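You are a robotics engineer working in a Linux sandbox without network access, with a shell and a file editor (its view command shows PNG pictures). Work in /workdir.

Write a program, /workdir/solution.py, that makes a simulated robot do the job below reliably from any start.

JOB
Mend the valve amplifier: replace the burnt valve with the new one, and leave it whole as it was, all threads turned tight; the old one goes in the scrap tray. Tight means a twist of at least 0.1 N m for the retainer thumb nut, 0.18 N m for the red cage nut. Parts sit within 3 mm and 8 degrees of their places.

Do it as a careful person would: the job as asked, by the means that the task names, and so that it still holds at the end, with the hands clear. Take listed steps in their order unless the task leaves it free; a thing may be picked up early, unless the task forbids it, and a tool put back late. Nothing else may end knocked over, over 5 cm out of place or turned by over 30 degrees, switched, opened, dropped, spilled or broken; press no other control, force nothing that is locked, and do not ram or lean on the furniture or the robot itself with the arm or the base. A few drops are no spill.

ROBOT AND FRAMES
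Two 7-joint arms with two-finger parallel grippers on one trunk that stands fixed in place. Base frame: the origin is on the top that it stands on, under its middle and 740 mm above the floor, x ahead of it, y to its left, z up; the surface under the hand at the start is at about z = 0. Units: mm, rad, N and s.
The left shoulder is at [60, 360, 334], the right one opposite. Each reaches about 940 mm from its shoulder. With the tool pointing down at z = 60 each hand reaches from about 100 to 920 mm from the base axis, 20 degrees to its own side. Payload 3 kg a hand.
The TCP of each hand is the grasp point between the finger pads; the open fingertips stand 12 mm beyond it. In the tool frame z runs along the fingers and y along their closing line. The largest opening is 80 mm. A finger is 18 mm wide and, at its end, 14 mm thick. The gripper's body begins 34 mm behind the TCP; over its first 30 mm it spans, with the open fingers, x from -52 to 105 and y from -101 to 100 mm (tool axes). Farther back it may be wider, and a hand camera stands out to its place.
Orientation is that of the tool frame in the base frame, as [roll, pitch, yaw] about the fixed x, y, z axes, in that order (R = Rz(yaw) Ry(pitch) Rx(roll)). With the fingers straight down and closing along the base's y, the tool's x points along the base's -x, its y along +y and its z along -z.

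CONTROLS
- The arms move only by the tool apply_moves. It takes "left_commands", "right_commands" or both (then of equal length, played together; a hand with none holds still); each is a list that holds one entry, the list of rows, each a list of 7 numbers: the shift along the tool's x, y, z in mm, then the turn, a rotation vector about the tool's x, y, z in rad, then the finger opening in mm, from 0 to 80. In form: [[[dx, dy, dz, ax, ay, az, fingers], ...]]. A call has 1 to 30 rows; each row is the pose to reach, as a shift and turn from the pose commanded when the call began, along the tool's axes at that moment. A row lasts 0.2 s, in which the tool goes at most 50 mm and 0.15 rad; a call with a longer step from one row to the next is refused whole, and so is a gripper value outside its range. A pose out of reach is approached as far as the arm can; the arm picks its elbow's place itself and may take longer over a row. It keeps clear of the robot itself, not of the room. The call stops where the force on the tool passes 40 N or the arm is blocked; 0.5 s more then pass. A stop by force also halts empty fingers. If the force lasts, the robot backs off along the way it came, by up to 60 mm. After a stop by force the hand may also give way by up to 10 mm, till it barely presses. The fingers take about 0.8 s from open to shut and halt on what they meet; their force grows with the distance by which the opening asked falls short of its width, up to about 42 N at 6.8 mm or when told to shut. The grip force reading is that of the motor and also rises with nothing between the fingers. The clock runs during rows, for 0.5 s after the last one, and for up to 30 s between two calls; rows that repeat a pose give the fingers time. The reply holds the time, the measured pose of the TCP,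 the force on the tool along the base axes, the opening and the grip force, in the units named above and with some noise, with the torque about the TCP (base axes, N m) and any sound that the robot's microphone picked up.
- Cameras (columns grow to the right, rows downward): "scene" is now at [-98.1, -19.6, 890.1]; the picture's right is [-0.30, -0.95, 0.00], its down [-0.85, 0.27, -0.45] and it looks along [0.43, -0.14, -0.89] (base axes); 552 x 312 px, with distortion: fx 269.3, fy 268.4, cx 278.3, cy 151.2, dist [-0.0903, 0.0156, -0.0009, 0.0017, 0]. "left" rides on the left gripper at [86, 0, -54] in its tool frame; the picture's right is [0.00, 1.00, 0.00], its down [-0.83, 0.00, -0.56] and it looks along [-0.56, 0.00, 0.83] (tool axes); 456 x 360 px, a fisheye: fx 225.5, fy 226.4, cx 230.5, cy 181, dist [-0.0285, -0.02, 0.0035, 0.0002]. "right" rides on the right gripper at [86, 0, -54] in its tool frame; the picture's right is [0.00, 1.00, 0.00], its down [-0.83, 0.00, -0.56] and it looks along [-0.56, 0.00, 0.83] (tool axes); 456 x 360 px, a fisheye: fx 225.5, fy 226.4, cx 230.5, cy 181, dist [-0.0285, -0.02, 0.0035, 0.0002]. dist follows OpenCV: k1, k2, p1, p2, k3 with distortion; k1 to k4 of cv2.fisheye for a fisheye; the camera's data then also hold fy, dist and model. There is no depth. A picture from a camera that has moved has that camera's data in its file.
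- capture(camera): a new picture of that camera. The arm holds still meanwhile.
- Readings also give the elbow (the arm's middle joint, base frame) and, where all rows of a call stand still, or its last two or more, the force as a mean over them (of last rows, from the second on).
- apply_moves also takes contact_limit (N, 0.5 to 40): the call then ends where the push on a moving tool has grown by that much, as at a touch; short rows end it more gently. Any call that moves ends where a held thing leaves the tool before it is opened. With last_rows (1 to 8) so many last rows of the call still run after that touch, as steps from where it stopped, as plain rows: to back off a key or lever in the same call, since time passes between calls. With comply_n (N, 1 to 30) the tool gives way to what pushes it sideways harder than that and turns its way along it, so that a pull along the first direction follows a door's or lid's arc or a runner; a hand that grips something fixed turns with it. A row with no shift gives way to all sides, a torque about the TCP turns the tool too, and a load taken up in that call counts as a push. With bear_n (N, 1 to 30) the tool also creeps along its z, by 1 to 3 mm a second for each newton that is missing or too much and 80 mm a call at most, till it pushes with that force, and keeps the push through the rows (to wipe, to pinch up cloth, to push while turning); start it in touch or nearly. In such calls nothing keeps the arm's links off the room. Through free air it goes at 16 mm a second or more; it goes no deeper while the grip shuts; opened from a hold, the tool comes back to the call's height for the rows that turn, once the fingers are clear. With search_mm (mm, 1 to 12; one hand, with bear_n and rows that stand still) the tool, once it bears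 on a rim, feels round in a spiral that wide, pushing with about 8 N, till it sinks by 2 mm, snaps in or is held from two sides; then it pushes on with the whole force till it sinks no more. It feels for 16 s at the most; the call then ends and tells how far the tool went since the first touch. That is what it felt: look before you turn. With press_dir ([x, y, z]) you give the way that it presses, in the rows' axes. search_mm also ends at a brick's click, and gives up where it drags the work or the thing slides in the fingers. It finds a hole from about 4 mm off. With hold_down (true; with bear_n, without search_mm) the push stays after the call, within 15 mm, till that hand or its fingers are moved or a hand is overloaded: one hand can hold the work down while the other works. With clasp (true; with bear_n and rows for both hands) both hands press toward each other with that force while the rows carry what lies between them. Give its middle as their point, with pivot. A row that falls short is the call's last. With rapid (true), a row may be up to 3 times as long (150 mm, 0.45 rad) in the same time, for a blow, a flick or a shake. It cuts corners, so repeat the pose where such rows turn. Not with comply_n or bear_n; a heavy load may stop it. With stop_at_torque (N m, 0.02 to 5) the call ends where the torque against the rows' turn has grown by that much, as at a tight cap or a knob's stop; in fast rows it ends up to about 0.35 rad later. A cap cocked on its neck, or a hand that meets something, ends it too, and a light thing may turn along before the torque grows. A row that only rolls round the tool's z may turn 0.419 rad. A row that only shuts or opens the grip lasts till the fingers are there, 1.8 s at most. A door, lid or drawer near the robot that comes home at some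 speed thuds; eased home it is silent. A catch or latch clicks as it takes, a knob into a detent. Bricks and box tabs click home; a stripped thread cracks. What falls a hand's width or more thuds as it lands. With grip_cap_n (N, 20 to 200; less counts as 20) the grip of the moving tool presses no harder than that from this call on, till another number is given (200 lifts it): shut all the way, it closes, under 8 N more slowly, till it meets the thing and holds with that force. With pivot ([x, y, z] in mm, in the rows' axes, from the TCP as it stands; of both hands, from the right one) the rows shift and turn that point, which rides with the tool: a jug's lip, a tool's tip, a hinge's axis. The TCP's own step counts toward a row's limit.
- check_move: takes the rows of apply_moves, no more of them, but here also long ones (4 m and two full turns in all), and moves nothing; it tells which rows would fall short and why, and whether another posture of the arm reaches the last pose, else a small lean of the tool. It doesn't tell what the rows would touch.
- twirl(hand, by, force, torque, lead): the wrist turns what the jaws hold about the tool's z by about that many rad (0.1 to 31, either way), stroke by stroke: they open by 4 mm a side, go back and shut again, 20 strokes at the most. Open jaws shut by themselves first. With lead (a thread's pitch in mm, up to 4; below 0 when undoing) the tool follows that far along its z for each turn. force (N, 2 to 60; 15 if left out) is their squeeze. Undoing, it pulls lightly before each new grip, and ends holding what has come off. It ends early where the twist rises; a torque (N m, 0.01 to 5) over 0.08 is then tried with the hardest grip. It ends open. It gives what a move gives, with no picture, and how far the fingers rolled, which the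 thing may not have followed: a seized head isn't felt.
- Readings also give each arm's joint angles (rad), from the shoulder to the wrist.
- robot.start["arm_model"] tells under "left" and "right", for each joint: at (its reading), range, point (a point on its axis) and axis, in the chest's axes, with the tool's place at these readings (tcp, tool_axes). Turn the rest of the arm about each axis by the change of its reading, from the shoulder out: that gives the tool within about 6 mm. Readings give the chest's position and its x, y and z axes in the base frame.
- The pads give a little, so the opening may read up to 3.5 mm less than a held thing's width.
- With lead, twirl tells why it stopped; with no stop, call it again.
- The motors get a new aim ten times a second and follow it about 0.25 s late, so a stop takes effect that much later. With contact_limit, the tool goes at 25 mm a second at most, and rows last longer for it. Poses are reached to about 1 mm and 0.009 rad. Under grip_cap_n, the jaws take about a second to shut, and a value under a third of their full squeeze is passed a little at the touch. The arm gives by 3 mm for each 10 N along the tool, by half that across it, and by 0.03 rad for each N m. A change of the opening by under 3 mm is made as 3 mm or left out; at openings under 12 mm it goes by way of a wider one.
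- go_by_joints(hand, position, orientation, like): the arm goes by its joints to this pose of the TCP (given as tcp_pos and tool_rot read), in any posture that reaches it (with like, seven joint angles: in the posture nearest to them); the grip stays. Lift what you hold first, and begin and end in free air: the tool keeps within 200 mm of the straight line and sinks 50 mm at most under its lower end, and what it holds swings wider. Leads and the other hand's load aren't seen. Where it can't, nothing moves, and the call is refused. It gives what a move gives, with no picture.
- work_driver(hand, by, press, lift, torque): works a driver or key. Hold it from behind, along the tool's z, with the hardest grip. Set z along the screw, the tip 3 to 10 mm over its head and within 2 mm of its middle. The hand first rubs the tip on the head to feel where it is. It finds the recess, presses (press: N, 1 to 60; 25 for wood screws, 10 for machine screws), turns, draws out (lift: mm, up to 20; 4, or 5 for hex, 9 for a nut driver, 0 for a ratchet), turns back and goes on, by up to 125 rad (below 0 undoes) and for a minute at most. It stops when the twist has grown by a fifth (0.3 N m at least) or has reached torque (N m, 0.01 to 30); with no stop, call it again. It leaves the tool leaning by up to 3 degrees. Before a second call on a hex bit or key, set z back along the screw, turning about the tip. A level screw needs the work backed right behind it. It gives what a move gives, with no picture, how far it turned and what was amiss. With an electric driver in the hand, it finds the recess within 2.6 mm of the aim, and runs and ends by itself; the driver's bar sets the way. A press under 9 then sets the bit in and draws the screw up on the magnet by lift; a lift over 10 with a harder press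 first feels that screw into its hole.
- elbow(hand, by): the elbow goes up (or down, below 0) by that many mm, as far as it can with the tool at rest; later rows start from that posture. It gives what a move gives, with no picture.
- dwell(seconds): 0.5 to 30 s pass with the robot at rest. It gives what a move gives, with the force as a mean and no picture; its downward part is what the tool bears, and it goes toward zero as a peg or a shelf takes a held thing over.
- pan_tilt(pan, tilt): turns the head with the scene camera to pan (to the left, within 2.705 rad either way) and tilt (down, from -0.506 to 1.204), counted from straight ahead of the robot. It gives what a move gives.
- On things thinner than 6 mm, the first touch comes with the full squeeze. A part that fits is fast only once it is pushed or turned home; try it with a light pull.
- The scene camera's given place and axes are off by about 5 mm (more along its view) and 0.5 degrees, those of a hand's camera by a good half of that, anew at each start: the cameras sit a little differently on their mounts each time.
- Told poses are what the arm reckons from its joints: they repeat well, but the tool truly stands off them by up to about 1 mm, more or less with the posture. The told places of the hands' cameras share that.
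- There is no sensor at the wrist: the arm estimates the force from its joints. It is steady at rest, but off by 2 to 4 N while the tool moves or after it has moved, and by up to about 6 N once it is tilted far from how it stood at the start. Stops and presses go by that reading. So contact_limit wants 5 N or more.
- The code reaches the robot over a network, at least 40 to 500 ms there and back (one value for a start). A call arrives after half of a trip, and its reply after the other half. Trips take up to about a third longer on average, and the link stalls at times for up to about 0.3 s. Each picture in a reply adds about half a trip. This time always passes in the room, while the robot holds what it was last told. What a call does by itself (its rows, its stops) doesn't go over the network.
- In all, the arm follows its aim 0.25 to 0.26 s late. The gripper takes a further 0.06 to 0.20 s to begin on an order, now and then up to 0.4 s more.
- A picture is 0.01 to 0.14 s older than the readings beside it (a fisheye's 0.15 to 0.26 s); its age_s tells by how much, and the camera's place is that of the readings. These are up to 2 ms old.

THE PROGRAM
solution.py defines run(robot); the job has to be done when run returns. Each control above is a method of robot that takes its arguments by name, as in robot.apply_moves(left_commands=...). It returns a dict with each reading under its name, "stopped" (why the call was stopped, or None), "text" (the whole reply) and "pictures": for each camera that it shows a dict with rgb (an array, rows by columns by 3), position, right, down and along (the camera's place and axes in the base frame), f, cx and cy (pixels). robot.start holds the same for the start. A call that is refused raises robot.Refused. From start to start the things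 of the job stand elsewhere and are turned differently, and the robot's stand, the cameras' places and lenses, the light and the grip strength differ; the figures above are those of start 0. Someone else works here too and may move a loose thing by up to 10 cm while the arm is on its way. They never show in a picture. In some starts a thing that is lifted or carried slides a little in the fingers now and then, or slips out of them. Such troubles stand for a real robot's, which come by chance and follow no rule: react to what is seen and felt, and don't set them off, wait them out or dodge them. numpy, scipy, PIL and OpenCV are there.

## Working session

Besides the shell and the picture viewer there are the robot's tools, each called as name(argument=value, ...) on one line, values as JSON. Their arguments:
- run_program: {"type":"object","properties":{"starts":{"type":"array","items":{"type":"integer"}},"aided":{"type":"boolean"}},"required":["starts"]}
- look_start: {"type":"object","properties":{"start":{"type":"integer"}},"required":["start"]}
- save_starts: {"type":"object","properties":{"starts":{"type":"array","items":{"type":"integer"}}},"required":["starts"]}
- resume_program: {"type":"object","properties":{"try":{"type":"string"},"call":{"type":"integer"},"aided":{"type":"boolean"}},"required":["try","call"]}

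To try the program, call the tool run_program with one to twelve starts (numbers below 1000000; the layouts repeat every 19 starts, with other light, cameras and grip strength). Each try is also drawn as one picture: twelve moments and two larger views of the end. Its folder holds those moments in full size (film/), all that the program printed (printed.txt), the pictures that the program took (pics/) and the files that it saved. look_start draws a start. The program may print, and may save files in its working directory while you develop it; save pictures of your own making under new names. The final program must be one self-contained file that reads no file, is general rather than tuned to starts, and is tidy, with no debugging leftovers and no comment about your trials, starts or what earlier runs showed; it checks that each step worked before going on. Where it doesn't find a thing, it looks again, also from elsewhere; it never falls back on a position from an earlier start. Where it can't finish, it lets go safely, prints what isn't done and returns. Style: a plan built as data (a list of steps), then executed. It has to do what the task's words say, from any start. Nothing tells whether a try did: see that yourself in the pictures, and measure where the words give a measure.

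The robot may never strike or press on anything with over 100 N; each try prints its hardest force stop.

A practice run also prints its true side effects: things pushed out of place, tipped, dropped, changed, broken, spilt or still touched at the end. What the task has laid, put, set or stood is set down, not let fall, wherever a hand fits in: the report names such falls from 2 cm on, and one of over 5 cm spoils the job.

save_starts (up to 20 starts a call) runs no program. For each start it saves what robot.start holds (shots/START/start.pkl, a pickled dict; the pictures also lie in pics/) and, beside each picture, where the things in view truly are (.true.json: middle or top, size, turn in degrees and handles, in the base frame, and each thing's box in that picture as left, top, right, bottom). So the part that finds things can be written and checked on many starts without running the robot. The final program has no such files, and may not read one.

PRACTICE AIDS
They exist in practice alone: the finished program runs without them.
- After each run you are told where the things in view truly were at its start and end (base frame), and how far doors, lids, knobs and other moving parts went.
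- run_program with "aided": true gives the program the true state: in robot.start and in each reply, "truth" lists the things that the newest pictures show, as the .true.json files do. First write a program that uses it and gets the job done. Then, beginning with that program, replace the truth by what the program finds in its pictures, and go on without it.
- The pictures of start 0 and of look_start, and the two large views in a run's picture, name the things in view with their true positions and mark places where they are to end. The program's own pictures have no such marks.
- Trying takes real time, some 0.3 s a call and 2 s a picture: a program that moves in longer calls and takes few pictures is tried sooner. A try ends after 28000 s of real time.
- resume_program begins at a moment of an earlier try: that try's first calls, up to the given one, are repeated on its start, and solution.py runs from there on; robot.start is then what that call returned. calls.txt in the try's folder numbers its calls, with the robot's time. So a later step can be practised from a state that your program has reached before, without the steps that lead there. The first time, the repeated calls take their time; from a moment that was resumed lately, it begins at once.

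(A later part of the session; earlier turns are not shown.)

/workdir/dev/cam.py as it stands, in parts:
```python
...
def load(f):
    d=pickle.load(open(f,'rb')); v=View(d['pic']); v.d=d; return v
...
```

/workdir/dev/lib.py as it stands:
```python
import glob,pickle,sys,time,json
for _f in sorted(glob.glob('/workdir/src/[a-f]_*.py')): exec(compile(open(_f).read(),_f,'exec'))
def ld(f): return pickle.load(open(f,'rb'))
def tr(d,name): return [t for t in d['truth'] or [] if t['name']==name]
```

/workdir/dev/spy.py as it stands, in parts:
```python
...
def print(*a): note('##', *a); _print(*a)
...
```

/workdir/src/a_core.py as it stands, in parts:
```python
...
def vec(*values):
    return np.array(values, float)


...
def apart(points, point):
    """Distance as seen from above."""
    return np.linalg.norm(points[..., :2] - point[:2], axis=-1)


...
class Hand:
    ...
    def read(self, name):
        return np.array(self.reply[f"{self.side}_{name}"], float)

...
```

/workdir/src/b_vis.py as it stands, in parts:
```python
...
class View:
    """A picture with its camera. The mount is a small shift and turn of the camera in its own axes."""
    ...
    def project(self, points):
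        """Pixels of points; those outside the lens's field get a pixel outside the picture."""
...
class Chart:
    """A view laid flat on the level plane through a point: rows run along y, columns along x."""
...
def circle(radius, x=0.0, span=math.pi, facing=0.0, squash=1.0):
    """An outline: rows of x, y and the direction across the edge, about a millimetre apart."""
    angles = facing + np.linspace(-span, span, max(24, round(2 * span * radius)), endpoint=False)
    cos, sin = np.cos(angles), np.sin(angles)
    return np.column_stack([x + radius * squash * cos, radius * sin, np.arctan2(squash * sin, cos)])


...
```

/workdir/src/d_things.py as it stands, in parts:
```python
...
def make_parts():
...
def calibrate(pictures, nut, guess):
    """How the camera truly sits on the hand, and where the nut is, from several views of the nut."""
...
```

run_program(starts=[101,102,103,104,105,106])

```text
start 101: the program ran to its end; ended at 1386 s after 659 calls; force stops 0; side effects: none; picture: runs/037_start101/film.png
truly, at the start (base frame, mm): valve cage middle [304.0, -38.0, 107.0], turned -90.0 degrees; new valve middle [314.0, -214.0, 15.0], turned 170.0 degrees; red cage nut middle [304.0, -38.0, 170.0], turned -90.0 degrees; burnt valve middle [304.0, -103.0, 96.0], turned -90.0 degrees; scrap top [361.0, 220.0, 4.0], turned -112.0 degrees; leaflet middle [580.0, -108.0, 133.0], turned -86.0 degrees; scrap tray middle [361.0, 220.0, 15.0], turned -112.0 degrees; red bar magnet middle [421.0, -383.0, 13.0], turned -90.0 degrees; valve amplifier middle [349.0, -40.0, 87.0], turned -90.0 degrees; valve holding block middle [325.0, -289.0, 11.0], turned -93.0 degrees; brass base plate middle [348.0, -435.0, 31.0], turned -90.0 degrees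; blue bar magnet middle [421.0, -487.0, 13.0], turned -90.0 degrees
truly, at the end (base frame, mm): valve cage middle [303.0, -39.0, 107.0], turned -90.0 degrees; red cage nut middle [303.0, -38.0, 170.0], turned -51.0 degrees; burnt valve middle [353.0, 215.0, 19.0], turned -50.0 degrees; scrap top [361.0, 220.0, 4.0], turned -112.0 degrees; valve amplifier middle [348.0, -40.0, 87.0], turned -90.0 degrees; valve amplifier tone knob middle [253.0, -35.0, 32.0], turned to 0.0 degrees (shut 0.0, open 300.0); valve amplifier volume knob middle [253.0, 22.0, 32.0], turned to 0.0 degrees (shut 0.0, open 300.0); leaflet middle [580.0, -108.0, 133.0], turned -86.0 degrees; valve holding block middle [325.0, -289.0, 11.0], turned -93.0 degrees; pickup cover middle [248.0, -435.0, 25.0], turned -90.0 degrees; scrap tray middle [361.0, 220.0, 15.0], turned -112.0 degrees; brass base plate middle [348.0, -435.0, 31.0], turned -90.0 degrees; blue bar magnet middle [421.0, -487.0, 13.0], turned -90.0 degrees; cover board middle [331.0, -435.0, 8.0], turned -90.0 degrees; leaflet middle [620.0, -660.0, 133.0], turned -90.0 degrees
truly, parts that move: valve amplifier tone knob turns from 0 (shut) to 300 (open) degrees: 0 at the start, 0 to 0 on the way, 0 at the end; valve amplifier volume knob turns from 0 (shut) to 300 (open) degrees: 0 at the start, 0 to 0 on the way, 0 at the end
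The amplifier is mended.

start 102: the program ran to its end; ended at 1375 s after 683 calls; force stops 0; side effects: none; picture: runs/037_start102/film.png
truly, at the start (base frame, mm): valve cage middle [254.0, -38.0, 107.0], turned -90.0 degrees; new valve middle [414.0, -234.0, 15.0], turned 7.0 degrees; red cage nut middle [254.0, -38.0, 170.0], turned -90.0 degrees; burnt valve middle [254.0, -103.0, 96.0], turned -90.0 degrees; scrap top [232.0, 230.0, 4.0], turned -91.0 degrees; leaflet middle [561.0, 2.0, 133.0], turned -93.0 degrees; red bar magnet middle [371.0, -383.0, 13.0], turned -90.0 degrees; valve holding block middle [353.0, -245.0, 11.0], turned -99.0 degrees; blue bar magnet middle [371.0, -487.0, 13.0], turned -90.0 degrees; brass base plate middle [298.0, -435.0, 31.0], turned -90.0 degrees; cover board middle [281.0, -435.0, 8.0], turned -90.0 degrees; pickup cover middle [198.0, -435.0, 25.0], turned -90.0 degrees; leaflet middle [570.0, -660.0, 133.0], turned -90.0 degrees; valve amplifier middle [299.0, -40.0, 87.0], turned -90.0 degrees
truly, at the end (base frame, mm): valve cage middle [252.0, -38.0, 107.0], turned -90.0 degrees; red cage nut middle [253.0, -38.0, 170.0], turned -36.0 degrees; burnt valve middle [223.0, 228.0, 19.0], turned -72.0 degrees; scrap top [232.0, 230.0, 4.0], turned -91.0 degrees; valve amplifier middle [297.0, -40.0, 87.0], turned -90.0 degrees; valve amplifier tone knob middle [202.0, -35.0, 32.0], turned to 0.0 degrees (shut 0.0, open 300.0); valve amplifier volume knob middle [203.0, 22.0, 32.0], turned to 0.0 degrees (shut 0.0, open 300.0); leaflet middle [561.0, 2.0, 133.0], turned -93.0 degrees; valve holding block middle [353.0, -245.0, 11.0], turned -99.0 degrees; blue bar magnet middle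 [371.0, -487.0, 13.0], turned -90.0 degrees; leaflet middle [570.0, -660.0, 133.0], turned -90.0 degrees; brass base plate middle [298.0, -435.0, 31.0], turned -90.0 degrees; scrap tray middle [232.0, 230.0, 15.0], turned -91.0 degrees; pickup cover middle [198.0, -435.0, 25.0], turned -90.0 degrees; cover board middle [281.0, -435.0, 8.0], turned -90.0 degrees; red bar magnet middle [371.0, -383.0, 13.0], turned -90.0 degrees
truly, parts that move: valve amplifier volume knob turns from 0 (shut) to 300 (open) degrees: 0 at the start, 0 to 0 on the way, 0 at the end; valve amplifier tone knob turns from 0 (shut) to 300 (open) degrees: 0 at the start, 0 to 0 on the way, 0 at the end
The amplifier is mended.

start 103: the program ran to its end; ended at 1405 s after 686 calls; force stops 0; side effects: none; picture: runs/037_start103/film.png
truly, at the start (base frame, mm): valve cage middle [304.0, 62.0, 107.0], turned -90.0 degrees; new valve middle [213.0, -118.0, 15.0], turned 102.0 degrees; red cage nut middle [304.0, 62.0, 170.0], turned -90.0 degrees; burnt valve middle [304.0, -3.0, 96.0], turned -90.0 degrees; scrap top [328.0, 282.0, 4.0], turned -76.0 degrees; leaflet middle [613.0, 18.0, 133.0], turned -89.0 degrees; red bar magnet middle [421.0, -283.0, 13.0], turned -90.0 degrees; valve amplifier middle [349.0, 60.0, 87.0], turned -90.0 degrees; brass base plate middle [348.0, -335.0, 31.0], turned -90.0 degrees; blue bar magnet middle [421.0, -387.0, 13.0], turned -90.0 degrees
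truly, at the end (base frame, mm): valve cage middle [302.0, 62.0, 107.0], turned -90.0 degrees; red cage nut middle [303.0, 62.0, 170.0], turned -40.0 degrees; burnt valve middle [322.0, 281.0, 19.0], turned -61.0 degrees; scrap top [328.0, 282.0, 4.0], turned -76.0 degrees; valve amplifier middle [347.0, 60.0, 87.0], turned -90.0 degrees; valve amplifier tone knob middle [252.0, 66.0, 32.0], turned to 0.0 degrees (shut 0.0, open 300.0); valve amplifier volume knob middle [253.0, 123.0, 32.0], turned to 0.0 degrees (shut 0.0, open 300.0); valve holding block middle [197.0, -70.0, 11.0], turned -93.0 degrees; scrap tray middle [328.0, 282.0, 15.0], turned -76.0 degrees; leaflet middle [613.0, 18.0, 133.0], turned -89.0 degrees; black coil middle [356.0, -775.0, 15.0], turned -90.0 degrees; pole piece board middle [336.0, -775.0, 9.0], turned -90.0 degrees; cream coil middle [414.0, -775.0, 15.0], turned -90.0 degrees; leaflet middle [620.0, -560.0, 133.0], turned -90.0 degrees
truly, parts that move: valve amplifier tone knob turns from 0 (shut) to 300 (open) degrees: 0 at the start, 0 to 0 on the way, 0 at the end; valve amplifier volume knob turns from 0 (shut) to 300 (open) degrees: 0 at the start, 0 to 0 on the way, 0 at the end
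Mishap: the left hand lost what it held.
Mishap: the retainer is back on the amplifier.
The amplifier is mended.

start 104: the program ran to its end; ended at 1492 s after 690 calls; force stops 0; side effects: none; picture: runs/037_start104/film.png
truly, at the start (base frame, mm): valve cage middle [304.0, 12.0, 107.0], turned -90.0 degrees; new valve middle [374.0, -185.0, 15.0], turned 168.0 degrees; red cage nut middle [304.0, 12.0, 170.0], turned -90.0 degrees; burnt valve middle [304.0, -53.0, 96.0], turned -90.0 degrees; scrap top [334.0, 224.0, 4.0], turned -89.0 degrees; leaflet middle [579.0, -41.0, 133.0], turned -97.0 degrees; red bar magnet middle [421.0, -333.0, 13.0], turned -90.0 degrees; scrap tray middle [334.0, 224.0, 15.0], turned -89.0 degrees; blue bar magnet middle [421.0, -437.0, 13.0], turned -90.0 degrees
truly, at the end (base frame, mm): valve cage middle [303.0, 13.0, 107.0], turned -91.0 degrees; red cage nut middle [303.0, 13.0, 170.0], turned -40.0 degrees; burnt valve middle [328.0, 218.0, 19.0], turned -21.0 degrees; scrap top [334.0, 224.0, 4.0], turned -89.0 degrees; valve amplifier middle [347.0, 10.0, 87.0], turned -91.0 degrees; valve amplifier tone knob middle [252.0, 16.0, 32.0], turned to 0.0 degrees (shut 0.0, open 300.0); valve amplifier volume knob middle [253.0, 73.0, 32.0], turned to 0.0 degrees (shut 0.0, open 300.0); leaflet middle [579.0, -41.0, 133.0], turned -97.0 degrees; valve holding block middle [316.0, -195.0, 11.0], turned -90.0 degrees; scrap tray middle [334.0, 224.0, 15.0], turned -89.0 degrees; pickup cover middle [248.0, -385.0, 25.0], turned -90.0 degrees; blue bar magnet middle [421.0, -437.0, 13.0], turned -90.0 degrees; brass base plate middle [348.0, -385.0, 31.0], turned -90.0 degrees; leaflet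 middle [620.0, -610.0, 133.0], turned -90.0 degrees; black coil middle [356.0, -825.0, 15.0], turned -90.0 degrees
truly, parts that move: valve amplifier tone knob turns from 0 (shut) to 300 (open) degrees: 0 at the start, 0 to 0 on the way, 0 at the end; valve amplifier volume knob turns from 0 (shut) to 300 (open) degrees: 0 at the start, 0 to 0 on the way, 0 at the end
Mishap: the left hand lost what it held.
The amplifier is mended.

start 105: the program ran to its end; ended at 1378 s after 656 calls; force stops 0; side effects: none; picture: runs/037_start105/film.png
truly, at the start (base frame, mm): valve cage middle [304.0, 12.0, 107.0], turned -90.0 degrees; new valve middle [329.0, -167.0, 15.0], turned -87.0 degrees; red cage nut middle [304.0, 12.0, 170.0], turned -90.0 degrees; burnt valve middle [304.0, -53.0, 96.0], turned -90.0 degrees; scrap top [322.0, 279.0, 4.0], turned -70.0 degrees; leaflet middle [581.0, -31.0, 133.0], turned -95.0 degrees; red bar magnet middle [421.0, -333.0, 13.0], turned -90.0 degrees; scrap tray middle [322.0, 279.0, 15.0], turned -70.0 degrees; valve holding block middle [385.0, -221.0, 11.0], turned -112.0 degrees; blue bar magnet middle [421.0, -437.0, 13.0], turned -90.0 degrees
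truly, at the end (base frame, mm): valve cage middle [302.0, 13.0, 107.0], turned -91.0 degrees; red cage nut middle [302.0, 13.0, 170.0], turned -58.0 degrees; burnt valve middle [317.0, 280.0, 19.0], turned -61.0 degrees; scrap top [322.0, 279.0, 4.0], turned -70.0 degrees; valve amplifier middle [346.0, 11.0, 87.0], turned -91.0 degrees; valve amplifier tone knob middle [251.0, 17.0, 32.0], turned to 0.0 degrees (shut 0.0, open 300.0); valve amplifier volume knob middle [252.0, 74.0, 32.0], turned to 0.0 degrees (shut 0.0, open 300.0); leaflet middle [581.0, -31.0, 133.0], turned -95.0 degrees; valve holding block middle [385.0, -221.0, 11.0], turned -112.0 degrees; scrap tray middle [322.0, 279.0, 15.0], turned -70.0 degrees; pickup cover middle [248.0, -385.0, 25.0], turned -90.0 degrees; blue bar magnet middle [421.0, -437.0, 13.0], turned -90.0 degrees; brass base plate middle [348.0, -385.0, 31.0], turned -90.0 degrees; leaflet middle [620.0, -610.0, 133.0], turned -90.0 degrees; black coil middle [356.0, -825.0, 15.0], turned -90.0 degrees
truly, parts that move: valve amplifier tone knob turns from 0 (shut) to 300 (open) degrees: 0 at the start, 0 to 0 on the way, 0 at the end; valve amplifier volume knob turns from 0 (shut) to 300 (open) degrees: 0 at the start, 0 to 0 on the way, 0 at the end
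The amplifier is mended.

start 106: the program ran to its end; ended at 1111 s after 600 calls; force stops 0; side effects: none; picture: runs/037_start106/film.png
truly, at the start (base frame, mm): valve cage middle [254.0, -38.0, 107.0], turned -90.0 degrees; new valve middle [339.0, -276.0, 15.0], turned 12.0 degrees; red cage nut middle [254.0, -38.0, 170.0], turned -90.0 degrees; burnt valve middle [254.0, -103.0, 96.0], turned -90.0 degrees; scrap top [306.0, 231.0, 4.0], turned -82.0 degrees; leaflet middle [549.0, 27.0, 133.0], turned -86.0 degrees; leaflet middle [570.0, -660.0, 133.0], turned -90.0 degrees; valve amplifier middle [299.0, -40.0, 87.0], turned -90.0 degrees; red bar magnet middle [371.0, -383.0, 13.0], turned -90.0 degrees; blue bar magnet middle [371.0, -487.0, 13.0], turned -90.0 degrees; brass base plate middle [298.0, -435.0, 31.0], turned -90.0 degrees
truly, at the end (base frame, mm): valve retainer middle [253.0, -104.0, 139.0], turned -90.0 degrees; valve cage middle [488.0, 501.0, 55.0], turned 0.0 degrees; new valve middle [254.0, -103.0, 96.0], turned -90.0 degrees; retainer thumb nut middle [521.0, 391.0, 7.0], turned 134.0 degrees; retainer thumb nut middle [295.0, -3.0, 59.0], turned -58.0 degrees; red cage nut middle [382.0, 437.0, 9.0], turned -126.0 degrees; burnt valve middle [308.0, 232.0, 19.0], turned -23.0 degrees; scrap top [306.0, 231.0, 4.0], turned -82.0 degrees; valve amplifier middle [298.0, -40.0, 87.0], turned -90.0 degrees; valve amplifier tone knob middle [203.0, -35.0, 32.0], turned to 0.0 degrees (shut 0.0, open 300.0); valve amplifier volume knob middle [203.0, 22.0, 32.0], turned to 0.0 degrees (shut 0.0, open 300.0); leaflet middle [549.0, 27.0, 133.0], turned -86.0 degrees; valve holding block middle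 [273.0, -260.0, 11.0], turned -112.0 degrees; blue bar magnet middle [371.0, -487.0, 13.0], turned -90.0 degrees; leaflet middle [570.0, -660.0, 133.0], turned -90.0 degrees; brass base plate middle [298.0, -435.0, 31.0], turned -90.0 degrees
truly, parts that move: valve amplifier tone knob turns from 0 (shut) to 300 (open) degrees: 0 at the start, 0 to 0 on the way, 0 at the end; valve amplifier volume knob turns from 0 (shut) to 300 (open) degrees: 0 at the start, 0 to 0 on the way, 0 at the end
Mishap: the left hand lost what it held.
Mishap: there is no room for the fingers at the outer thumb nut.
Mishap: there is no room for the fingers at the outer thumb nut.
Mishap: there is no room for the fingers at the outer thumb nut.
Not done: tighten the outer thumb nut; tighten the inner thumb nut; find the thumb nuts again; put the cage back; tighten the red cage nut.
```

View /workdir/runs/037_start106/film.png

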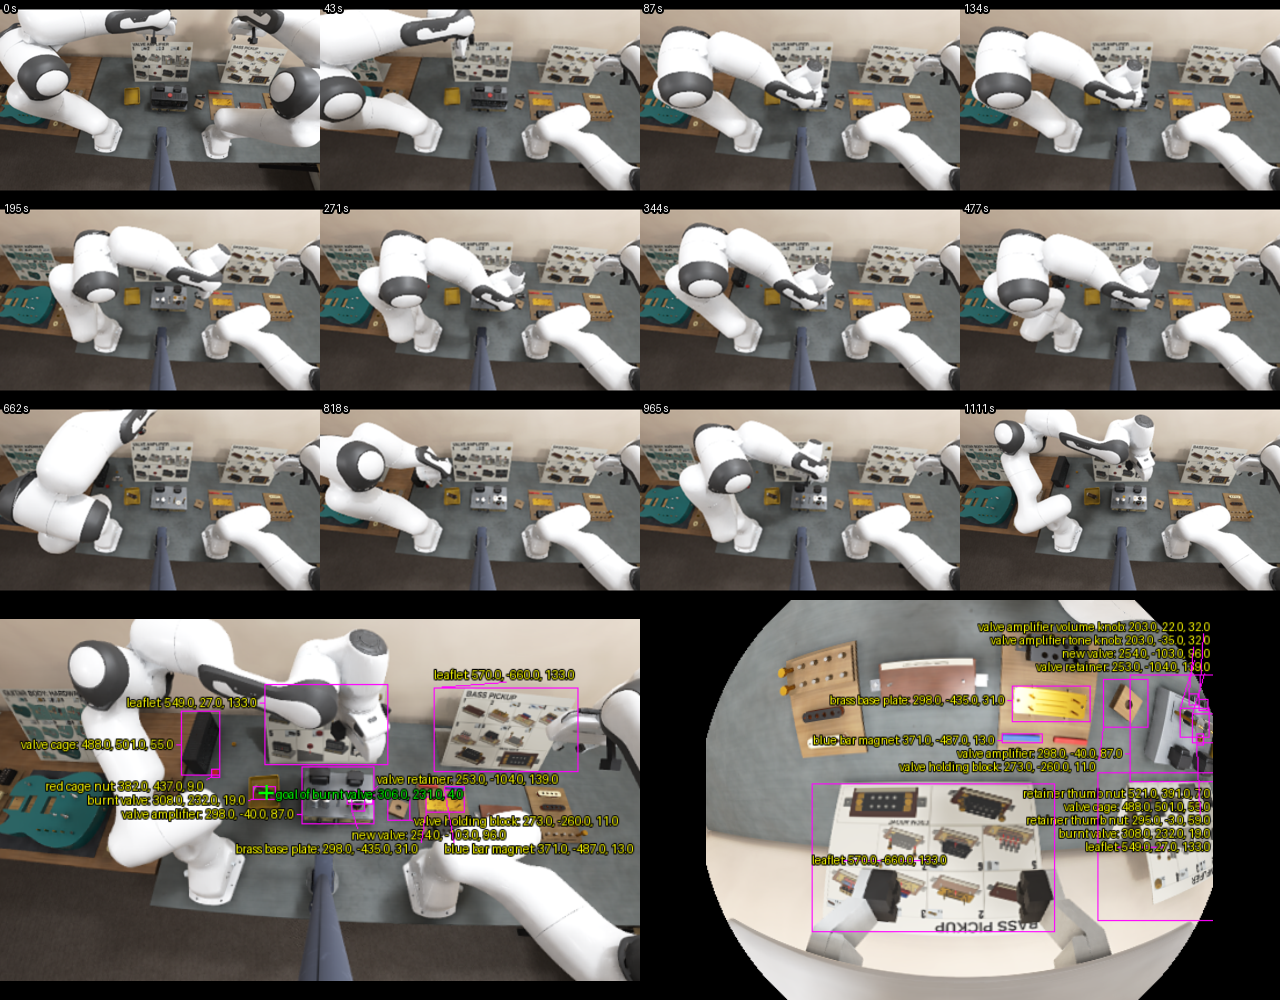

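```bash
cd /workdir; ls runs/037_start106; ls runs/037_start106/pics | tail -50 | tr '\n' ' '; sed -n 535,580p runs/037_start106/calls.txt | cut -c1-200
```

```text
calls.txt
film
film.png
pics
printed.txt
solution.py
566_left.json 566_left.png 569_left.json 569_left.png 572_left.json 572_left.png 575_left.json 575_left.png 578_left.json 578_left.png 584_left.json 584_left.png 588_left.json 588_left.png 593_left.json 593_left.png 596_left.json 596_left.png 599_left.json 599_left.png 602_left.json 602_left.png 605_left.json 605_left.png 608_left.json 608_left.png 614_left.json 614_left.png 617_left.json 617_left.png 620_left.json 620_left.png 623_left.json 623_left.png 626_left.json 626_left.png 630_left.json 630_left.png 636_left.json 636_left.png 639_left.json 639_left.png 642_left.json 642_left.png 645_left.json 645_left.png 648_left.json 648_left.png 652_left.json 652_left.png 535 1019.9 s check_move
536 1025.2 s apply_moves
537 1027.7 s apply_moves
538 1028.0 s capture
539 1028.3 s check_move
540 1030.4 s apply_moves
541 1030.6 s capture
542 1030.9 s check_move
543 1032.8 s apply_moves
544 1033.1 s capture
545 1035.0 s check_move
546 1038.3 s apply_moves
547 1038.5 s capture
548 1039.0 s check_move
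549 1040.9 s apply_moves
550 1041.1 s capture
551 1041.4 s check_move
552 1046.6 s apply_moves
553 1046.8 s capture
554 1048.2 s apply_moves
555 1049.7 s apply_moves
556 1049.9 s check_move
557 1054.8 s apply_moves
558 1057.2 s apply_moves
559 1057.4 s capture
560 1057.7 s check_move
561 1059.8 s apply_moves
562 1060.1 s capture
563 1060.4 s check_move
564 1062.4 s apply_moves
565 1062.6 s capture
566 1064.5 s check_move
567 1068.9 s apply_moves
568 1069.1 s capture
569 1069.4 s check_move
570 1071.3 s apply_moves
571 1071.5 s capture
572 1071.9 s check_move
573 1074.8 s apply_moves
574 1075.2 s capture
575 1076.5 s apply_moves
576 1077.8 s apply_moves
577 1078.0 s check_move
578 1083.0 s apply_moves
579 1085.3 s apply_moves
580 1085.5 s capture
```

```bash
cd /workdir; python3 - <<'EOF'
from PIL import Image
import json
fs=[636,639,642,645,648,652]
W=Image.new('RGB',(456*3,360*2))
for i,f in enumerate(fs):
    W.paste(Image.open(f'runs/037_start106/pics/{f}_left.png'),(456*(i%3),360*(i//3)))
    print(f,json.load(open(f'runs/037_start106/pics/{f}_left.json'))['position'])
W.save('dev/o.png')
EOF
sed -n 480,535p runs/037_start106/calls.txt | tr '\n' ';'
```

```text
636 [284.2, 20.9, 258.6]
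639 [283.7, -28.6, 258.2]
642 [295.1, -3.5, 258.2]
645 [218.7, 116.6, 234.9]
648 [218.7, 116.6, 234.9]
652 [374.3, -123.0, 234.7]
480 902.2 s check_move;481 904.3 s apply_moves;482 904.5 s capture;483 904.9 s check_move;484 906.8 s apply_moves;485 907.0 s capture;486 909.1 s check_move;487 913.8 s apply_moves;488 914.0 s capture;489 914.4 s check_move;490 916.7 s apply_moves;491 916.9 s capture;492 917.2 s check_move;493 919.3 s apply_moves;494 919.7 s capture;495 929.9 s check_move;496 934.6 s apply_moves;497 934.8 s capture;498 935.2 s check_move;499 939.7 s apply_moves;500 939.9 s capture;501 940.2 s check_move;502 944.7 s apply_moves;503 945.0 s capture;504 958.0 s check_move;505 960.1 s apply_moves;506 960.3 s capture;507 960.7 s check_move;508 962.8 s apply_moves;509 963.0 s capture;510 963.4 s check_move;511 965.3 s apply_moves;512 965.6 s capture;513 967.5 s check_move;514 973.5 s apply_moves;515 973.7 s capture;516 974.0 s check_move;517 976.7 s apply_moves;518 976.9 s capture;519 977.2 s check_move;520 979.4 s apply_moves;521 979.6 s capture;522 989.8 s check_move;523 994.3 s apply_moves;524 994.5 s capture;525 994.9 s check_move;526 995.1 s check_move;527 995.3 s check_move;528 995.5 s check_move;529 999.0 s apply_moves;530 999.2 s capture;531 999.5 s check_move;532 1004.7 s apply_moves;533 1008.2 s apply_moves;534 1008.4 s capture;535 1019.9 s check_move;
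```

View /workdir/dev/o.png

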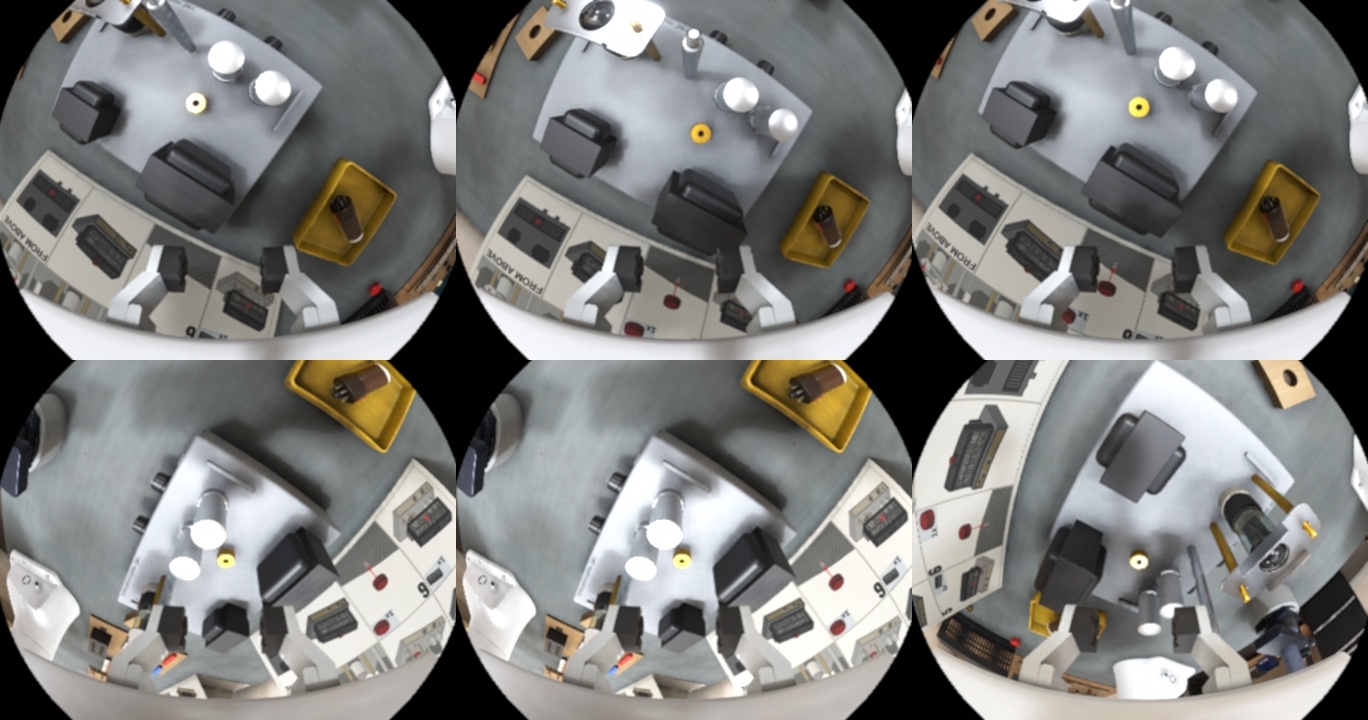

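```bash
cd /workdir; sed -n 1,40p dev/t30.py; grep -n "PIC" runs/031_start40/log.txt | cut -c1-140 | sed -n 8,60p
```

```text
exec(open('dev/lib.py').read())
import random
from multiprocessing import Pool
class R: start={'left_tcp_pos':[0,0,0],'left_tool_rot':[0,0,0],'right_tcp_pos':[0,0,0],'right_tool_rot':[0,0,0]}
LAY=pickle.load(open('dev/layouts.pkl','rb'))
def box(c,sx,sy,yaw,top): return solid((-sx/2,sx/2),(-sy/2,sy/2),top)@turn(UP*yaw).T+level(c,0)
def world(k):
    N,_,T=LAY[k]; J=Job(R()); J.post=level(N,0); J.yaw=0.0; J.burnt.fitted=False
    for p in J.parts.values(): p.lying=level(J.at(*p.parking[:2]),p.height),p.parking[2]
    lf=T['leaflet']; a=rad(lf['yaw']+90); c=level(lf['centre'],0)
    feet=np.array([c-(99-d)*heading(a)+s*heading(a+rad(90)) for s in np.arange(-214,215,12) for d in (0,12,24)])
    J.leaflets=columns(feet,265,0.33*heading(0))
    b=T.get('valve holding block'); b=(vec(*b['centre']),rad(b['yaw'])) if b else (J.at(12,-207),0)
    wood=[box(b[0],62,62,b[1],21),box(J.at(27,-397),244,194,0,21),box(J.at(27,-397),210,160,0,49)]
    v=T['new valve']; J.new.lying=level(v['centre'],15),rad(v['yaw']+84)
    return J,np.vstack([J.obstacles()]+wood)
def sim(a):
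    k,seed=a; J,obs=world(k); V=J.new; rng=random.Random(seed); log=[]; t0=time.time()
    if seed:
        for _ in range(200):
            c=V.lying[0]+rng.uniform(50,100)*heading(rng.uniform(0,TURN)); h=heading(V.lying[1])
            if off_line(obs[obs[:,2]<55],c-28*h,c+28*h).min()>19: V.lying=c,V.lying[1]; break
    J.way_to=lambda p,ax: [1] if J.roomy(p,ax) and (np.linalg.norm(p-280*ax[:,2]-SHOULDERS['right'])>165) else None
    d=lambda g:(g.along,g.side,round(math.degrees(g.pitch)),round(math.degrees(g.lean)),round(g.short,1))
    for _ in range(4):
        ok=J.reach_test(V.frame()); g=next(filter(ok,valve_grips(V,obs,(55,50,60,65),(0,),2.5)),None)
        if g: return k,seed,'OK',log,d(g),round(time.time()-t0)
        for p,s in drags(V,obs):
            if ok(p) and J.roomy(*p.pose(V.frame()[0]+s,V.frame()[1])): break
        else: break
        log.append((d(p),np.round(s[:2]).astype(int).tolist())); V.lying=V.lying[0]+s,V.lying[1]
    return k,seed,'FAIL',log,np.round(V.lying[0]-J.post)[:2].tolist(),round(math.degrees(V.lying[1])),round(time.time()-t0)
if __name__=='__main__':
    with Pool(8) as P:
        for r in P.map(sim,[(k,0) for k in sorted(LAY)]): print(*r)
        rs=P.map(sim,[(k,s*100+k) for k in sorted(LAY) for s in range(1,1+int(sys.argv[1]))])
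        print(sum(r[2]=='OK' for r in rs),len(rs))
        for r in rs:
            if r[2]!='OK': print(*r)
48:26 look_round.overlook PIC left [418.0, -236.0, 460.0]
52:30 look_round.overlook PIC left [442.0, 384.0, 460.0]
55:33 look_round.locate_tray.overlook PIC left [333.0, 272.0, 380.0]
60:36 undo.grip_on_thread.centre_on.overlook PIC left [305.0, 12.0, 318.0]
106:83 undo.locate.glance_at.overlook PIC left [431.0, 488.0, 144.0]
121:98 lift_off.locate.glance_at.overlook PIC left [534.0, 556.0, 353.0]
126:101 square_up.search.overlook PIC left [306.0, -53.0, 315.0]
131:104 undo.grip_on_thread.centre_on.overlook PIC left [306.0, -83.0, 289.0]
179:152 undo.locate.glance_at.overlook PIC left [448.0, 400.0, 194.0]
184:155 undo.grip_on_thread.centre_on.overlook PIC left [306.0, -19.0, 292.0]
271:243 undo.locate.glance_at.overlook PIC left [510.0, 458.0, 265.0]
288:260 lift_off.locate.glance_at.overlook PIC left [419.0, 340.0, 162.0]
300:270 scrap_burnt_valve.locate_tray.overlook PIC left [318.0, 249.0, 379.0]
308:279 scrap_burnt_valve.locate_tray.overlook PIC left [318.0, 248.0, 380.0]
312:282 scrap_burnt_valve.locate_valve.seek.examine.views_round.overlook PIC left [297.0, 290.0, 215.0]
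315:285 scrap_burnt_valve.locate_valve.seek.examine.views_round.overlook PIC left [296.0, 207.0, 215.0]
318:288 scrap_burnt_valve.locate_valve.seek.examine.views_round.overlook PIC left [317.0, 249.0, 215.0]
324:291 fit_new_valve.pick_up.locate_valve.seek.views_round.overlook PIC left [300.0, -106.0, 384.0]
328:295 fit_new_valve.pick_up.locate_valve.seek.views_round.overlook PIC left [301.0, -207.0, 384.0]
331:298 fit_new_valve.pick_up.locate_valve.seek.views_round.overlook PIC left [326.0, -157.0, 385.0]
335:301 fit_new_valve.pick_up.locate_valve.seek.examine.views_round.overlook PIC left [327.0, -210.0, 214.0]
338:304 fit_new_valve.pick_up.locate_valve.seek.examine.views_round.overlook PIC left [327.0, -293.0, 215.0]
341:307 fit_new_valve.pick_up.locate_valve.seek.examine.views_round.overlook PIC left [348.0, -252.0, 214.0]
372:338 fit_new_valve.turn_mark PIC left [536.0, 1.0, 523.0]
406:370 fit_new_valve.outer.skew_in_socket PIC left [215.0, -52.0, 245.0]
412:373 put_back.locate.glance_at.overlook PIC left [418.0, 339.0, 165.0]
416:376 put_back.take PIC left [418.0, 426.0, 80.0]
434:394 put_back.glance_at.overlook PIC left [305.0, -51.0, 297.0]
440:398 do_up.locate.glance_at.overlook PIC left [448.0, 398.0, 195.0]
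445:402 do_up.start_thread.take PIC left [448.0, 484.0, 89.0]
464:421 do_up.grip_on_thread.centre_on.overlook PIC left [306.0, -82.0, 294.0]
468:424 do_up.grip_on_thread.centre_on.overlook PIC left [305.0, -17.0, 354.0]
472:427 do_up.grip_on_thread.centre_on.overlook PIC left [305.0, -147.0, 353.0]
521:468 do_up.locate.glance_at.overlook PIC left [510.0, 459.0, 264.0]
525:471 do_up.start_thread.take PIC left [509.0, 373.0, 88.0]
548:494 do_up.grip_on_thread.centre_on.overlook PIC left [302.0, -21.0, 293.0]
620:561 square_up.search.overlook PIC left [304.0, -52.0, 316.0]
625:564 put_back.locate.glance_at.overlook PIC left [538.0, 554.0, 355.0]
629:567 put_back.take PIC left [451.0, 553.0, 184.0]
650:588 put_back.glance_at.overlook PIC left [303.0, 14.0, 406.0]
655:591 do_up.locate.glance_at.overlook PIC left [433.0, 488.0, 145.0]
659:594 do_up.start_thread.take PIC left [432.0, 574.0, 93.0]
684:619 do_up.grip_on_thread.centre_on.overlook PIC left [305.0, 14.0, 323.0]
```

```bash
cd /workdir; cat dev/lib.py; ls runs/037_start106/pics | head -30 | tr '\n' ' '; cat runs/037_start106/pics/636_left.json
```

```text
import glob,pickle,sys,time,json
for _f in sorted(glob.glob('/workdir/src/[a-f]_*.py')): exec(compile(open(_f).read(),_f,'exec'))
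def ld(f): return pickle.load(open(f,'rb'))
def tr(d,name): return [t for t in d['truth'] or [] if t['name']==name]
000_left.json 000_left.png 000_right.json 000_right.png 000_scene.json 000_scene.png 006_left.json 006_left.png 010_left.json 010_left.png 013_left.json 013_left.png 017_left.json 017_left.png 020_left.json 020_left.png 024_left.json 024_left.png 027_left.json 027_left.png 031_left.json 031_left.png 036_left.json 036_left.png 040_left.json 040_left.png 043_left.json 043_left.png 102_left.json 102_left.png {"position": [284.2, 20.9, 258.6], "right": [-0.5527, 0.8334, -0.0039], "down": [0.786, 0.5228, 0.33], "along": [0.277, 0.1793, -0.9439], "f": 225.5, "cx": 230.5, "cy": 181.0, "fy": 226.4, "dist": [-0.0285, -0.02, 0.0035, 0.0002], "model": "fisheye", "age_s": 0.175}
```

```bash
cd /workdir; cat > dev/t52.py <<'EOF'
exec(open('dev/lib.py').read())
from PIL import Image
RUN='runs/037_start106/pics/'
def pic(n):
    d=json.load(open(RUN+'%03d_left.json'%n)); d['rgb']=np.array(Image.open(RUN+'%03d_left.png'%n).convert('RGB')); return d
P=make_parts()
mount,top=calibrate([pic(n) for n in (6,10,13,17,20,24,27)],P['red cage nut'],vec(254,-38,178))
post=vec(253.3,-38.5,0)
if __name__=='__main__':
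    print(mount,top)
    import os
    for f in sorted(glob.glob(RUN+'*_left.json')):
        n=int(os.path.basename(f)[:3]); p=vec(*json.load(open(f))['position'])-post
        if n>480 and apart(p,vec(40,0,0))<170: print(n,np.round(p).tolist(),end='; ')
    tiles=[]
    for z in (104,110):
        row=[]
        for n in (636,639,652):
            ch=Chart(View(pic(n),mount),post+vec(45,0,z),130,0.5); im=np.clip(255*(ch.rgb/255)**0.6,0,255).astype(np.uint8).copy()
            for v in range(-120,181,20):
                x=int((v-45)/0.5+ch.half); y=int(v/0.5+ch.half)
                cv2.line(im,(x,0),(x,8),(255,0,0)); cv2.putText(im,str(v),(x-8,18),0,0.3,(255,0,0)); cv2.putText(im,str(v),(10,y+3),0,0.3,(255,0,0))
                for w in range(-120,181,20): cv2.circle(im,(x,int(w/0.5+ch.half)),1,(255,0,0),-1)
            row.append(im)
        tiles.append(np.hstack(row))
    Image.fromarray(np.vstack(tiles)).save('dev/o.png')
EOF
python3 dev/t52.py
```

```text
[ 2.75396182e+00 -6.69951150e-01 -1.00467655e+00  1.02067799e-03
  8.36162498e-03 -5.47192003e-04] [254.79269104 -38.57915686 178.        ]
483 [3.0, -66.0, 297.0]; 503 [16.0, 13.0, 278.0]; 506 [16.0, -36.0, 277.0]; 509 [29.0, -11.0, 277.0]; 512 [4.0, 39.0, 318.0]; 515 [3.0, -60.0, 318.0]; 518 [28.0, -11.0, 318.0]; 522 [31.0, 59.0, 259.0]; 525 [31.0, 11.0, 260.0]; 528 [43.0, 34.0, 260.0]; 531 [28.0, 51.0, 230.0]; 534 [28.0, 2.0, 230.0]; 537 [40.0, 27.0, 229.0]; 540 [18.0, -10.0, 318.0]; 543 [18.0, -110.0, 318.0]; 547 [43.0, -61.0, 319.0]; 550 [31.0, 59.0, 259.0]; 553 [31.0, 11.0, 260.0]; 556 [43.0, 35.0, 259.0]; 559 [28.0, 51.0, 230.0]; 562 [28.0, 1.0, 230.0]; 566 [40.0, 26.0, 229.0]; 575 [-108.0, -1.0, 318.0]; 578 [-50.0, -134.0, 312.0]; 593 [38.0, 60.0, 252.0]; 596 [38.0, 11.0, 251.0]; 599 [51.0, 35.0, 252.0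]; 608 [183.0, 7.0, 234.0]; 614 [30.0, 60.0, 258.0]; 617 [30.0, 10.0, 258.0]; 620 [42.0, 35.0, 258.0]; 630 [163.0, 113.0, 234.0]; 636 [31.0, 59.0, 259.0]; 639 [30.0, 10.0, 258.0]; 642 [42.0, 35.0, 258.0]; 652 [121.0, -84.0, 235.0]; 
```

View /workdir/dev/o.png

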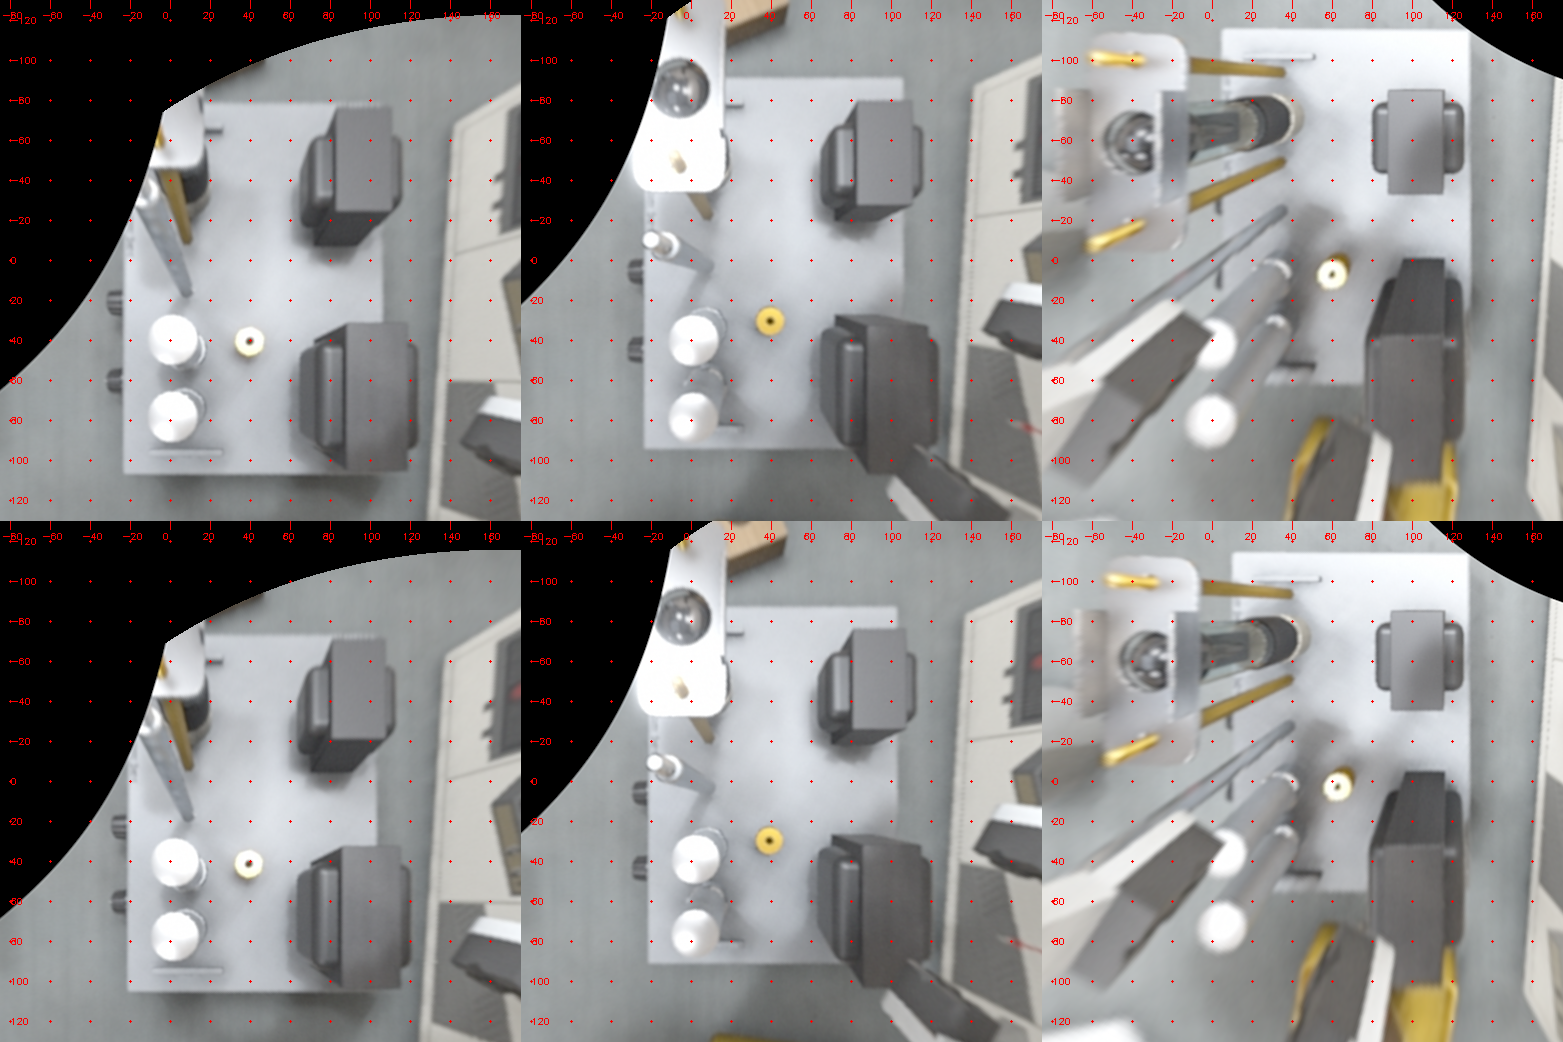

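```bash
cd /workdir; cat > dev/t53.py <<'EOF'
src=open('dev/t52.py').read(); exec(src[:src.index("if __name__")])
BL=[((-43,130),(-126,121),52),((-12.5,12.5),(27.5,90.5),104),((86,115),(-85,-30),95),((78,122),(-78,-37),87),((85,115),(31,103),108),((76,124),(40,94),98),((-15,15),(112,115),57),((-15,15),(-115,-112),57)]
tiles=[]
for n in (578,575,608,630,652,645):
    v=View(pic(n),mount); im=cv2.resize(np.clip(255*(v.rgb/255)**0.6,0,255).astype(np.uint8),None,fx=3,fy=3,interpolation=cv2.INTER_CUBIC)
    for (x0,x1),(y0,y1),z in BL:
        c=np.array([(x0,y0,z),(x1,y0,z),(x1,y1,z),(x0,y1,z),(x0,y0,z)],float)+post
        pts=np.vstack([np.linspace(a,b,12) for a,b in zip(c,c[1:])]); px=(v.project(pts)+0.5)*3-0.5
        cv2.polylines(im,[np.round(px).astype(np.int32)],False,(255,0,0),1)
    cx,cy=((v.project(post+vec(50,0,80))+0.5)*3).astype(int)
    im=cv2.copyMakeBorder(im,400,400,400,400,0); tiles.append(im[cy+400-330:cy+400+330,cx+400-330:cx+400+330])
Image.fromarray(np.vstack([np.hstack(tiles[:3]),np.hstack(tiles[3:])])).save('dev/o.png')
EOF
python3 dev/t53.py
```

```text
(no output)
```

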